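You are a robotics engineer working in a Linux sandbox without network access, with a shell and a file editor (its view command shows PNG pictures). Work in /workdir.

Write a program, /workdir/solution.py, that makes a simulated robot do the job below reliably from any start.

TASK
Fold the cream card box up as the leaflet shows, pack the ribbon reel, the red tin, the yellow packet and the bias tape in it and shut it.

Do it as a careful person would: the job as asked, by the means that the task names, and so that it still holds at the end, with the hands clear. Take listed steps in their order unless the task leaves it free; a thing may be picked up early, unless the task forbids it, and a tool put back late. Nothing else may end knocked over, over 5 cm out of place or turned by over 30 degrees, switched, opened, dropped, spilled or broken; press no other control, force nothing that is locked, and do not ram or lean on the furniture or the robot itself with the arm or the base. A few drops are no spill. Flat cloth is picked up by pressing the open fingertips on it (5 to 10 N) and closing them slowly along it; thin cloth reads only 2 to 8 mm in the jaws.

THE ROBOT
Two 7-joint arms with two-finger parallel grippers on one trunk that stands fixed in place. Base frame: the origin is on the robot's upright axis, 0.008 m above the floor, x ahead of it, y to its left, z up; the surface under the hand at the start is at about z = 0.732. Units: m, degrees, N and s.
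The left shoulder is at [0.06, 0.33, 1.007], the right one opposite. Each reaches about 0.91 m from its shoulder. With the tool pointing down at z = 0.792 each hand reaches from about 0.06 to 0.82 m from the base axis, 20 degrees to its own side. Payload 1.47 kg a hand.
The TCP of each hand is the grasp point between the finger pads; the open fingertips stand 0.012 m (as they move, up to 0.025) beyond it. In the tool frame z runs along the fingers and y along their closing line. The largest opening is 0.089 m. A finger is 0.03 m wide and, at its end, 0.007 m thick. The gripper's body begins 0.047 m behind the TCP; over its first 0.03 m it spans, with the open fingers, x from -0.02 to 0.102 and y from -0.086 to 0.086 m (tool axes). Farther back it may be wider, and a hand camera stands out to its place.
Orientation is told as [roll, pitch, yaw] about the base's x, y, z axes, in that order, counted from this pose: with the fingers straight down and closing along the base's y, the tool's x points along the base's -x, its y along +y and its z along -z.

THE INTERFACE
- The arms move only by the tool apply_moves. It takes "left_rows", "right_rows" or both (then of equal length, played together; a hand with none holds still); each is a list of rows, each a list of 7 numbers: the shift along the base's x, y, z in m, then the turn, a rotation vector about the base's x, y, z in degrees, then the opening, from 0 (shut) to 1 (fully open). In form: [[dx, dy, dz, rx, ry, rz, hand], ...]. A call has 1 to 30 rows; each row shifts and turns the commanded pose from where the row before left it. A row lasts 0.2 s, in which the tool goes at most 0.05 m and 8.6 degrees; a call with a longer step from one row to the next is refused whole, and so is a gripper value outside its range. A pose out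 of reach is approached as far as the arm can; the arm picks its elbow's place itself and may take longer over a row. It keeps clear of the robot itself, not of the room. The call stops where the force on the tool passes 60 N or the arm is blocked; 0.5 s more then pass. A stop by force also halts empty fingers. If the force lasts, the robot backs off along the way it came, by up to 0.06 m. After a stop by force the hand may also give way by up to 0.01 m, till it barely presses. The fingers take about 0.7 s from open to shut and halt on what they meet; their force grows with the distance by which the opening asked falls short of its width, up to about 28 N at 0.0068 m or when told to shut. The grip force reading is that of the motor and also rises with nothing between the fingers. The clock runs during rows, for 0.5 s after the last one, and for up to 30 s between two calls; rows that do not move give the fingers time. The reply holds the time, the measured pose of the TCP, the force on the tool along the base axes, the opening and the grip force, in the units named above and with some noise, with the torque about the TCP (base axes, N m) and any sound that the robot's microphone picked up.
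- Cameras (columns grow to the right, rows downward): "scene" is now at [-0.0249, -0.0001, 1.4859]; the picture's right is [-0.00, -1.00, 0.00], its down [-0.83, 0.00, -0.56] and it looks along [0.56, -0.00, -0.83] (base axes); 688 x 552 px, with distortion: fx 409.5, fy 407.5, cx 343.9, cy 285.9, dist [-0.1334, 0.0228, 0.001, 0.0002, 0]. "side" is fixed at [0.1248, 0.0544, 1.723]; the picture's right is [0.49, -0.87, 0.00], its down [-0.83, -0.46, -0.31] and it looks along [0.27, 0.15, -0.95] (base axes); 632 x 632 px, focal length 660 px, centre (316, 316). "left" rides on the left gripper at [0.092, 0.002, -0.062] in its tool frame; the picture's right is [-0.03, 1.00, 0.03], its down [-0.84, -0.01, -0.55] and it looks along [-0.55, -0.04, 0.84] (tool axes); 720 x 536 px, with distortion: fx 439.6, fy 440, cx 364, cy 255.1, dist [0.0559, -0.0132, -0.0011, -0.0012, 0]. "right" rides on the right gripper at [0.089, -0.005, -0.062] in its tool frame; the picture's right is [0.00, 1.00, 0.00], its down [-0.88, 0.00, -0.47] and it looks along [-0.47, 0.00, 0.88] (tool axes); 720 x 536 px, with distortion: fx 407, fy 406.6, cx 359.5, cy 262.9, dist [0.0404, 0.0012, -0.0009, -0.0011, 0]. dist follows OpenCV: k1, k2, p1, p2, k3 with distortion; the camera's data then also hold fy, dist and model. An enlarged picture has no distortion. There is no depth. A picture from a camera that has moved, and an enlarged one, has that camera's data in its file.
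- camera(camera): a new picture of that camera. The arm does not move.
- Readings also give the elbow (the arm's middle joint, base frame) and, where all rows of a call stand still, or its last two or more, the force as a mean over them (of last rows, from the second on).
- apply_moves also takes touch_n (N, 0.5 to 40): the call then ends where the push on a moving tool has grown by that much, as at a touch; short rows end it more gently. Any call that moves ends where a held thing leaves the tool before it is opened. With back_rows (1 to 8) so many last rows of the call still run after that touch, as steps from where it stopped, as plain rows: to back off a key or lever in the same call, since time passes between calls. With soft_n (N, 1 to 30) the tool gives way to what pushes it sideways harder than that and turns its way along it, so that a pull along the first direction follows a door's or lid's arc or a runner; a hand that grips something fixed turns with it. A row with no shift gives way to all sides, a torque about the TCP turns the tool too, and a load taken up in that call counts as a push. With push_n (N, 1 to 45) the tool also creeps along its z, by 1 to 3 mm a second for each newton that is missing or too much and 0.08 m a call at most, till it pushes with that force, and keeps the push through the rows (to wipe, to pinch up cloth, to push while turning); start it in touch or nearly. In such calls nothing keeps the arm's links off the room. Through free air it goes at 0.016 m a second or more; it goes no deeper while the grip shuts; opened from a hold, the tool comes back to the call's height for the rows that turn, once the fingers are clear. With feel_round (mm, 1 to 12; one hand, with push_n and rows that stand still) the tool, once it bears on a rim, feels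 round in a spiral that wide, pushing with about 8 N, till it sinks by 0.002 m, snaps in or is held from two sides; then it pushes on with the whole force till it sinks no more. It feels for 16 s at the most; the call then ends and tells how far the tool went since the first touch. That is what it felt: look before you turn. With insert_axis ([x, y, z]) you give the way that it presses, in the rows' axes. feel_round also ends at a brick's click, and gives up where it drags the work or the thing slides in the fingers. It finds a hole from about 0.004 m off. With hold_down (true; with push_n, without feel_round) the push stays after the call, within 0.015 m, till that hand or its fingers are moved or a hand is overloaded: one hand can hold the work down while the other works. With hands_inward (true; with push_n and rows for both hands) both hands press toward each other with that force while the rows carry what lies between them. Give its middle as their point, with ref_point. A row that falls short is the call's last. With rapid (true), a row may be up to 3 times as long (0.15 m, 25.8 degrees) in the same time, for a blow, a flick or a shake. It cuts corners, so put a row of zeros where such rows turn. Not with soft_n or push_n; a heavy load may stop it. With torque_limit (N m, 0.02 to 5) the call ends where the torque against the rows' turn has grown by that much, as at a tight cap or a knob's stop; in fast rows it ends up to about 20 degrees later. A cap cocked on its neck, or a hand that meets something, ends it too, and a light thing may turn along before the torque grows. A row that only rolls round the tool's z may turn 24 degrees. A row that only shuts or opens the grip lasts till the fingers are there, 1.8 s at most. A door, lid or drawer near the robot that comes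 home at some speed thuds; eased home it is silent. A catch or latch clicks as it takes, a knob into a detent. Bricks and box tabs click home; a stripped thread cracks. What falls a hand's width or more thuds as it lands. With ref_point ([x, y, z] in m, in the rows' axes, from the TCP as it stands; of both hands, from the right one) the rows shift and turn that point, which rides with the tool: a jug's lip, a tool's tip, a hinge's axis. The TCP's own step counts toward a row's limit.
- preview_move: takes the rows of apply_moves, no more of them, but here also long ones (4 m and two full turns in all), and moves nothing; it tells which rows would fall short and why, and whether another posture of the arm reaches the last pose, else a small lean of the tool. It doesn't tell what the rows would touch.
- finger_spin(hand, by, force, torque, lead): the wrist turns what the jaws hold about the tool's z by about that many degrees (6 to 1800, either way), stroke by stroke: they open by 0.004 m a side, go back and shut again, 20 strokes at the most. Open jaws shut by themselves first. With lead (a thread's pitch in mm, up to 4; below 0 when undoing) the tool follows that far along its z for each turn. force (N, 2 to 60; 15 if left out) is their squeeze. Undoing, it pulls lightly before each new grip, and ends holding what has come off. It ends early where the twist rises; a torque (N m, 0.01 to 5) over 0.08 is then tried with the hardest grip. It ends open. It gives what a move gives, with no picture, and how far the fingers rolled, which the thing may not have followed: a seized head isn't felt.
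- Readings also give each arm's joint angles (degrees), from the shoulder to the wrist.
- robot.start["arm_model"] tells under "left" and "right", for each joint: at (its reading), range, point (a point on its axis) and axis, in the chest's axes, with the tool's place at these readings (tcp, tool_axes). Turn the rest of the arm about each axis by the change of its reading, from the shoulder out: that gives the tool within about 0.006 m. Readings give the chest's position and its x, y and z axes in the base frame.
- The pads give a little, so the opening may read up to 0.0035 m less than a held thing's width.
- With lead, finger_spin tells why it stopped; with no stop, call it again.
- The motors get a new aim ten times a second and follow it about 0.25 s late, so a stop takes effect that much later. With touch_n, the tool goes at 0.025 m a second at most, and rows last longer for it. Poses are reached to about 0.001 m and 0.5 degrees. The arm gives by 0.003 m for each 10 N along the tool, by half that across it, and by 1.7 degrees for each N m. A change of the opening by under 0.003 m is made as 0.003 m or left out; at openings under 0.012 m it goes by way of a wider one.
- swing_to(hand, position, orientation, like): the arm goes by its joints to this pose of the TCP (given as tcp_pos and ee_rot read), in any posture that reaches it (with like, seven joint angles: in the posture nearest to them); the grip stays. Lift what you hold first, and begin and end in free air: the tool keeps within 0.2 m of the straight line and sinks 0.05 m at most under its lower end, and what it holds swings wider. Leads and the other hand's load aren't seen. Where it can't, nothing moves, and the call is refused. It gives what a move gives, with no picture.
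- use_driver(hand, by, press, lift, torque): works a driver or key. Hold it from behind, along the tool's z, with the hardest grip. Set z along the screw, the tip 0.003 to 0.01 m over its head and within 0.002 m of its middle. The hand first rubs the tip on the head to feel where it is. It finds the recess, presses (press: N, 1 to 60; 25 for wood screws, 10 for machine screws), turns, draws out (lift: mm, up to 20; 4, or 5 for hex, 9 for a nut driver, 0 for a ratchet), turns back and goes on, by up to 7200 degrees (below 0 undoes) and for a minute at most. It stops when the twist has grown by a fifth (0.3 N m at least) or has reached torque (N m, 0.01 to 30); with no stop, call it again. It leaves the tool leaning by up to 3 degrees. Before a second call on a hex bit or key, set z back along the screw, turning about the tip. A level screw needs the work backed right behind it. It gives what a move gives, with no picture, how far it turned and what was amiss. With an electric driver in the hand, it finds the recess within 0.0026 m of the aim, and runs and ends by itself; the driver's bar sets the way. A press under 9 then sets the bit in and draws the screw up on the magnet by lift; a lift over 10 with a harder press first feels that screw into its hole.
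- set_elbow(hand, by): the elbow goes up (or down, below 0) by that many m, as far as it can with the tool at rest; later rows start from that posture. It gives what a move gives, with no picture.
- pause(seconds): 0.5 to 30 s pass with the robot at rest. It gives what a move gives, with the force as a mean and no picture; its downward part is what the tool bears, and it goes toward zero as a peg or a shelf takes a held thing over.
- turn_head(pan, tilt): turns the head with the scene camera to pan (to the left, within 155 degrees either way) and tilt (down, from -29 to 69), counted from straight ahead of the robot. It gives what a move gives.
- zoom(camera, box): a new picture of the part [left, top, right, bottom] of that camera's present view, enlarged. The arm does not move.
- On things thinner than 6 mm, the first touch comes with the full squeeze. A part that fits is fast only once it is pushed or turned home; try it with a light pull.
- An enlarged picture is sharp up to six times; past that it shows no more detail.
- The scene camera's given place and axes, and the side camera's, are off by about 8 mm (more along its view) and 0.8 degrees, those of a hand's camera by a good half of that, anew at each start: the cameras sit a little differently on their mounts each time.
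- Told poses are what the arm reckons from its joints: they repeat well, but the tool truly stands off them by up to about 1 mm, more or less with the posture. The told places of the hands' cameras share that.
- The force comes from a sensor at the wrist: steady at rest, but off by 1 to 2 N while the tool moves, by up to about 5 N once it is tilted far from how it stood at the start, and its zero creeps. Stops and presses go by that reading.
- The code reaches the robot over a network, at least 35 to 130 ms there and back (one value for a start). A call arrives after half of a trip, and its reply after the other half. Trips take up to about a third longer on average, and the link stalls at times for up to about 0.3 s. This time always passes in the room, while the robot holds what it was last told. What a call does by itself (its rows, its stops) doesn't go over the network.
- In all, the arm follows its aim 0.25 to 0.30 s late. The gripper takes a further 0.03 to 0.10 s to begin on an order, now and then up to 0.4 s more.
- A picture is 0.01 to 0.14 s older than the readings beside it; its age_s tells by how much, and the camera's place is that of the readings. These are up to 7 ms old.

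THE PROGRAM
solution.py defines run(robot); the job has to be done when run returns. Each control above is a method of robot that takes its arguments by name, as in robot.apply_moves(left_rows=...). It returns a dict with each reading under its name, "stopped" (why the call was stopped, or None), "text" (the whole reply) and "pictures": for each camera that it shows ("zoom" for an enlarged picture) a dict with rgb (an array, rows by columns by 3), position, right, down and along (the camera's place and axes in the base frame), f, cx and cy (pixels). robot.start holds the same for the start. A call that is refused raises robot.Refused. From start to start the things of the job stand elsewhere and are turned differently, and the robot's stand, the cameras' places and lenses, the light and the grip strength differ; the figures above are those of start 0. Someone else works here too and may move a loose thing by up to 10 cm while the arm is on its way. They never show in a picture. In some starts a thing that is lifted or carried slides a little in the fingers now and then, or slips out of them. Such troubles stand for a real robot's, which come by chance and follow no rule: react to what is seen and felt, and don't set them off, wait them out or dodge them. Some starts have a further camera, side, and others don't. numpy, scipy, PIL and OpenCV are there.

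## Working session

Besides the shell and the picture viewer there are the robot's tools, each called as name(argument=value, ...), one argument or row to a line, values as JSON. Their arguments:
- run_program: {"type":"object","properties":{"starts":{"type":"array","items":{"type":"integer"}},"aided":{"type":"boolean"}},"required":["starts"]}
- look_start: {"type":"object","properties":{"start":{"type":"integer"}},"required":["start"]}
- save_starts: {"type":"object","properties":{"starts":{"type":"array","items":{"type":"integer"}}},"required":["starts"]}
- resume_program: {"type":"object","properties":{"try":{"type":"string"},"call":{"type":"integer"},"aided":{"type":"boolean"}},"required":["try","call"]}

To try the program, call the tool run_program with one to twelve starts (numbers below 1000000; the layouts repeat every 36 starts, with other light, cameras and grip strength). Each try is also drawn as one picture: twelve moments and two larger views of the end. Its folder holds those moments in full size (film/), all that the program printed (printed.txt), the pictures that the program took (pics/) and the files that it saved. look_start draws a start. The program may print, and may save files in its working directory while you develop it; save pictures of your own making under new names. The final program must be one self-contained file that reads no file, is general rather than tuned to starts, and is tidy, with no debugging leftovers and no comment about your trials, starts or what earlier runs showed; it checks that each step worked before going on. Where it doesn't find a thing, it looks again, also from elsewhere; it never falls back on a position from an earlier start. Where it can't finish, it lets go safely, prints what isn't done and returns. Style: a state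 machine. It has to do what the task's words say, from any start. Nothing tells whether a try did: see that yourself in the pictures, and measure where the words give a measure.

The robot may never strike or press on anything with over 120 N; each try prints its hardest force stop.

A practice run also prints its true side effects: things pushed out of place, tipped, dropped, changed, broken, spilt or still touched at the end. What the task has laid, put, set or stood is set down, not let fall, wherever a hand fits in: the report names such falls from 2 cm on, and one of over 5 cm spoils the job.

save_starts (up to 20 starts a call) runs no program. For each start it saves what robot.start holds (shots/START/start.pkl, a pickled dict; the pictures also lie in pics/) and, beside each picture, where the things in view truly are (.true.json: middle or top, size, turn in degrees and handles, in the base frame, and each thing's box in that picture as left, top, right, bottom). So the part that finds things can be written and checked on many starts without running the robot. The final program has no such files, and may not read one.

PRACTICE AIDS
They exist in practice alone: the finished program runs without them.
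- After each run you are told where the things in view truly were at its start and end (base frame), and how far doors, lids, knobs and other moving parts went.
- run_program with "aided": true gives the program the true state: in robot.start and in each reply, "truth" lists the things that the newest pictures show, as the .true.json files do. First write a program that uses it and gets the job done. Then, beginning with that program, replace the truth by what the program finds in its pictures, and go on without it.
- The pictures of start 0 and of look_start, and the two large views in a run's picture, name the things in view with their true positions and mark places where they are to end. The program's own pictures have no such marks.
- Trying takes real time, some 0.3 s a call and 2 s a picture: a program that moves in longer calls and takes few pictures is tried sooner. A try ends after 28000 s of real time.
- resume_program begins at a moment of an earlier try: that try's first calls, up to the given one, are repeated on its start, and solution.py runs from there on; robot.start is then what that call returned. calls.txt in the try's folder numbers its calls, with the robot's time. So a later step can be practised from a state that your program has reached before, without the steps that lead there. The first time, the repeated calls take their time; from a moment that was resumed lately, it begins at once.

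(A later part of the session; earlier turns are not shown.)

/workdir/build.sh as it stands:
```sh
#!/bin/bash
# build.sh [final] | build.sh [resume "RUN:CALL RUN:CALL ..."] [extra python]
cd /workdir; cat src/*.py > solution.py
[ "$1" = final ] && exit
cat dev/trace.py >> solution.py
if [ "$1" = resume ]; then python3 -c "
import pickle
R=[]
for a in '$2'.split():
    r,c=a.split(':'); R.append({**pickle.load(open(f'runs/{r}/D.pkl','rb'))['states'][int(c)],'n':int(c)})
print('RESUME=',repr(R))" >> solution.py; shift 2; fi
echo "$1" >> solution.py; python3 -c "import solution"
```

```bash
cd /workdir && sed -n 88,215p runs/111_start221/log.txt | cut -c1-170; ls runs/111_start221
```

```text
== pack call 301 t 636.0
302 travel:674  r(-0.2,-59.6,177.6) w88.8 F(0.6,-0.1,-0.8)
303 view_from:842 camera
  # sight_box 450.5,30.5,746.5,5.1 n164 share 0.87 doubt 0.7 err(-1.4,0.6,-0.1)
  # items  reel(33,35|50x50 e2) tin(-32,40|43x43 e1) packet(38,-28|52x36 e2)
304 travel:674  r(21.0,-168.0,117.5) w88.8 F(0.2,0.3,-0.4)
305 travel:678  r(21.6,-167.8,108.1) w88.8 F(-0.2,0.0,-0.2)
306 view_from:842 camera
  # items  tape(21,-174|70x35 e2)
307 travel:674  r(20.4,-173.0,108.6) w59.7 F(0.1,0.1,-0.2)
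308 travel:678  r(21.0,-173.2,67.0) w59.7 F(0.1,-0.1,-0.3)
309 home_in:1487 camera
  # items  tape(21,-174|69x35 e2)
310 pick:1493  r(21.2,-173.2,32.5) w59.7 F(0.1,0.5,-0.3)
311 pick:1494  r(21.7,-172.6,17.8) w59.7 F(-0.1,-0.1,0.0) !touch
Setback in packing the items: the fingers met something beside the bias tape.
312 let_go:1047  l(-131.1,473.3,249.2) w0.0 F(-0.9,0.3,0.7)
313 let_go:1047  r(20.4,-193.7,239.2) w59.7 F(0.2,0.1,-0.5)
314 stand_aside:683 swing_to
315 stand_aside:683 swing_to
316 overview:850 camera
  # sight_box 449.2,27.6,746.5,5.3 n391 share 0.92 doubt 2.0 err(0.1,3.4,-0.3)
== pack call 316 t 653.1
317 travel:674  r(-0.5,-60.0,177.6) w88.8 F(-0.1,0.0,-0.4) box(0.1,3.4,-0.3,0.0)
318 view_from:842 camera
  # sight_box 450.6,30.7,746.5,5.0 n165 share 0.88 doubt 0.8 err(-1.6,0.4,-0.0)
  # items  reel(33,35|50x50 e2) tin(-32,41|43x43 e2) packet(38,-28|51x36 e3)
319 travel:674  r(20.5,-173.2,117.5) w88.8 F(0.0,0.2,-0.3) box(-1.6,0.4,-0.0,0.0)
320 travel:678  r(19.8,-173.0,107.2) w88.8 F(-0.1,-0.1,-0.4)
321 view_from:842 camera
  # items  tape(-22,-205|71x32 e4)
322 travel:674  r(-23.1,-204.5,117.4) w88.8 F(0.0,0.2,0.1)
323 travel:678  r(-23.6,-203.7,69.8) w88.8 F(0.0,0.1,-0.7)
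324 home_in:1487 camera
  # items  tape(-23,-206|71x32 e3)
325 pick:1493  r(-23.9,-204.8,33.9) w88.8 F(0.1,-0.3,-0.3)
326 pick:1494  r(-23.9,-205.3,9.8) w88.8 F(-0.1,0.0,-0.2)
327 pick:1499  r(-23.8,-205.3,4.3) w72.3 F(-0.2,-0.0,-0.0) g17.9
328 carry:1517  r(-24.6,-203.5,35.8) w72.3 F(0.1,0.1,-0.3) g18.4
329 carry:1520  r(-24.7,-203.5,4.1) w72.3 F(-0.2,0.1,0.0) g17.8 !touch
330 release:1539  r(-24.5,-203.5,7.1) w81.6 F(-0.0,0.1,-0.3)
331 release:1540  r(-24.9,-203.7,77.2) w81.6 F(-0.8,-0.1,-0.3)
== pack call 331 t 677.8
332 travel:674  r(0.8,-59.5,177.9) w88.8 F(0.3,0.2,-0.5)
333 view_from:842 camera
  # sight_box 450.7,30.6,746.5,5.0 n164 share 0.88 doubt 0.7 err(-1.7,0.5,-0.0)
  # items  reel(33,35|50x50 e2) tin(-32,40|43x43 e1) packet(38,-28|52x36 e2)
334 travel:674  r(-23.1,-203.6,118.3) w88.8 F(0.0,0.0,-0.2)
335 travel:678  r(-23.0,-203.2,108.3) w88.8 F(-0.2,0.2,-0.3)
336 view_from:842 camera
  # items  tape(-23,-205|70x36 e2)
337 travel:674  r(-21.8,-204.5,109.8) w59.7 F(-0.1,0.0,-0.2)
338 travel:678  r(-21.5,-204.2,68.0) w59.7 F(0.2,0.2,-0.2)
339 home_in:1487 camera
  # items  tape(-23,-205|69x35 e2)
340 pick:1493  r(-21.2,-204.4,32.1) w59.7 F(0.2,-0.2,0.2)
341 pick:1494  r(-21.4,-204.6,7.4) w59.7 F(-0.1,0.0,-0.4)
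342 pick:1499  r(-21.4,-204.7,4.0) w35.1 F(-0.1,0.0,-0.4) g11.9
343 carry:1517  r(-38.5,-25.6,75.2) w35.1 F(-0.1,-0.1,-0.6) g12.6
344 carry:1520  r(-38.8,-26.0,7.1) w35.1 F(-0.1,0.1,0.0) g12.3 !touch
345 release:1539  r(-38.7,-26.0,8.1) w44.4 F(-0.0,0.0,-0.3)
346 release:1540  r(-38.0,-25.8,78.2) w44.4 F(-0.1,-0.1,-0.3)
== pack call 346 t 703.2
347 travel:674  r(0.4,-60.7,177.5) w88.5 F(-0.2,-0.3,-0.5)
348 view_from:842 camera
  # sight_box 450.7,30.8,746.5,5.0 n162 share 0.88 doubt 0.8 err(-1.7,0.3,-0.0)
  # items  reel(33,35|50x50 e3) tape(-37,-21|66x34 e4) tin(-32,41|43x43 e2) packet(38,-28|51x36 e3)
== shut call 348 t 704.8
349 travel:674  r(0.6,-130.1,177.4) w88.5 F(-0.1,0.0,-0.5)
350 view_from:842 camera
  # sight_box 451.0,30.5,746.5,5.1 n171 share 0.96 doubt 0.8 err(-1.9,0.6,-0.1)
351 travel:674  r(0.7,-68.4,111.0) w0.0 F(-0.2,-0.3,-0.2)
352 travel:678  r(0.5,-67.8,69.7) w0.0 F(-0.3,-0.2,-0.2)
353 hold:1067  r(0.3,-69.6,63.8) w0.0 F(-0.8,-5.2,17.9)
354 bear:593  r(0.2,-69.7,63.8) w0.0 F(0.3,-1.7,19.8)
355 bear:593  r(0.3,-70.7,64.1) w0.0 F(-1.8,-1.3,23.0)
356 travel:674  l(0.3,269.1,124.6) w88.8 F(0.7,0.8,-0.8)
357 travel:678  l(-0.1,268.8,84.0) w88.8 F(0.8,0.8,-0.7)
358 tip_lid:1607  l(-0.1,61.4,78.7) w88.8 F(0.3,2.3,0.4) B=90 L=41
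359 tip_lid:1607  l(-0.4,53.3,72.6) w88.8 F(-0.0,1.8,0.5) L=55
Setback in shutting the lid: the holding hand is not on the box.
360 let_go:1047  l(-0.1,74.2,250.9) w88.8 F(0.1,0.7,-0.4) L=28
361 unload:1083  r(-0.3,-68.2,65.3) w0.0 F(-0.3,-0.4,-0.1) box(-1.8,2.6,-0.1,0.0)
362 let_go:1047  r(-0.8,-87.6,240.7) w0.0 F(-0.1,-0.3,-0.1) B=55
363 stand_aside:683 swing_to L=24
364 stand_aside:683 swing_to
365 overview:850 camera
  # sight_box 449.2,29.9,746.5,5.0 n279 share 0.67 doubt 2.3 err(0.1,3.1,0.0)
== shut call 365 t 741.5
366 travel:674  r(1.0,-129.3,177.9) w88.8 F(-0.1,-0.1,-0.3) B=44 box(0.1,3.1,0.0,0.0)
367 view_from:842 camera
  # sight_box 450.5,33.1,746.5,5.0 n157 share 0.88 doubt 0.8 err(-1.5,0.0,-0.0)
368 travel:674  r(1.0,-67.4,110.4) w0.0 F(-0.3,-0.1,0.0) box(-1.5,0.0,-0.0,0.0)
369 travel:678  r(1.0,-66.9,70.1) w0.0 F(-0.2,-0.5,0.0)
370 hold:1067  r(0.2,-66.8,65.4) w0.0 F(-3.1,-1.4,22.2)
371 bear:593  r(0.2,-67.6,65.6) w0.0 F(0.2,-0.9,21.2)
372 travel:674  l(-0.0,267.9,124.6) w88.8 F(0.2,0.9,-1.3)
373 travel:678  l(-0.0,268.1,83.5) w88.8 F(0.6,1.1,-1.2)
374 tip_lid:1607  l(0.1,60.2,77.7) w88.8 F(0.6,1.0,-0.5) B=90 L=42
375 tip_lid:1607  l(0.2,52.6,72.3) w88.8 F(0.0,1.8,0.5) L=55
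376 unload:1083  r(1.0,-67.7,65.8) w0.0 F(-1.5,-0.7,3.5)
377 tuck_flap:1617  r(1.2,-149.8,72.1) w0.0 F(-0.1,0.0,-0.2)
378 tuck_flap:1618  l(0.1,47.5,63.8) w88.8 F(-0.4,0.9,0.9) L=70
379 tuck_flap:1619  r(1.4,-139.5,77.7) w0.0 F(0.1,-0.0,-0.7)
380 tuck_flap:1620  r(1.3,-77.0,57.8) w0.0 F(0.1,-2.0,-0.5) EBr=89 EBl=90 B=86 L=75 Fl=105 box(-1.4,1.0,-0.0,0.0)
381 tuck_flap:1622  l(0.8,45.6,56.8) w89.7 F(-1.0,2.9,5.3) L=85 Fl=98 box(-1.2,4.0,-0.0,0.0)
382 tuck_flap:1623  r(0.5,-164.9,69.9) w0.0 F(-0.5,0.1,-0.3) B=87 Fl=92
383 tuck_flap:1624  l(-0.5,250.3,249.5) w88.8 F(-0.9,0.2,0.7)
384 travel:674  r(0.6,-49.4,105.3) w0.0 F(-0.1,0.0,-0.4)
385 travel:678  r(0.8,-49.7,79.7) w0.0 F(-0.1,-0.1,-0.4)
386 press_lid:1629  r(0.8,-49.5,54.0) w0.0 F(0.2,0.2,0.9) L=93 Fl=86
387 travel:674  r(0.6,-59.7,178.3) w88.8 F(-0.2,0.1,-0.6)
388 view_from:842 camera
  # items 
389 stand_aside:683 swing_to
390 stand_aside:683 swing_to
The box is folded, packed and shut.
END Sr=89 Sl=91 EFr=90 EBr=89 EBl=90 F=90 T=81 I=98 B=88 L=93 Wr=90 Wl=93 Fl=86
D.pkl
calls.txt
film
film.png
log.txt
pics
printed.txt
solution.py
```

View /workdir/runs/111_start221/film.png

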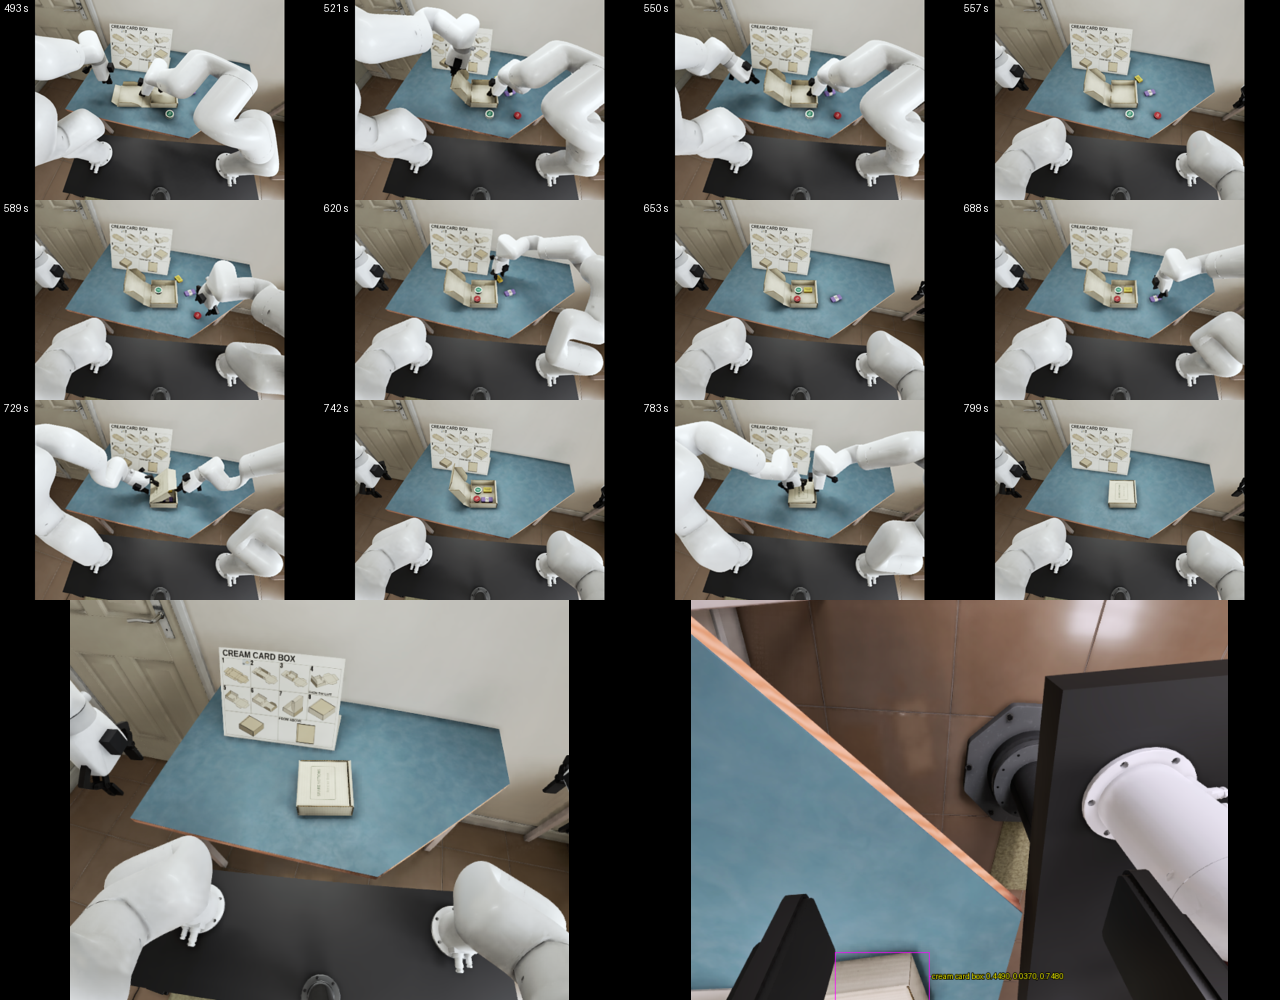

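```bash
cd /workdir && ./build.sh && ls shots | head -50 | tr '\n' ' '
```

```text
0 1 10 100 101 102 103 104 105 106 107 108 109 11 110 111 112 113 114 115 116 117 118 119 12 120 121 122 123 124 125 126 127 128 129 13 130 131 132 133 134 135 136 137 138 139 14 15 16 17 
```

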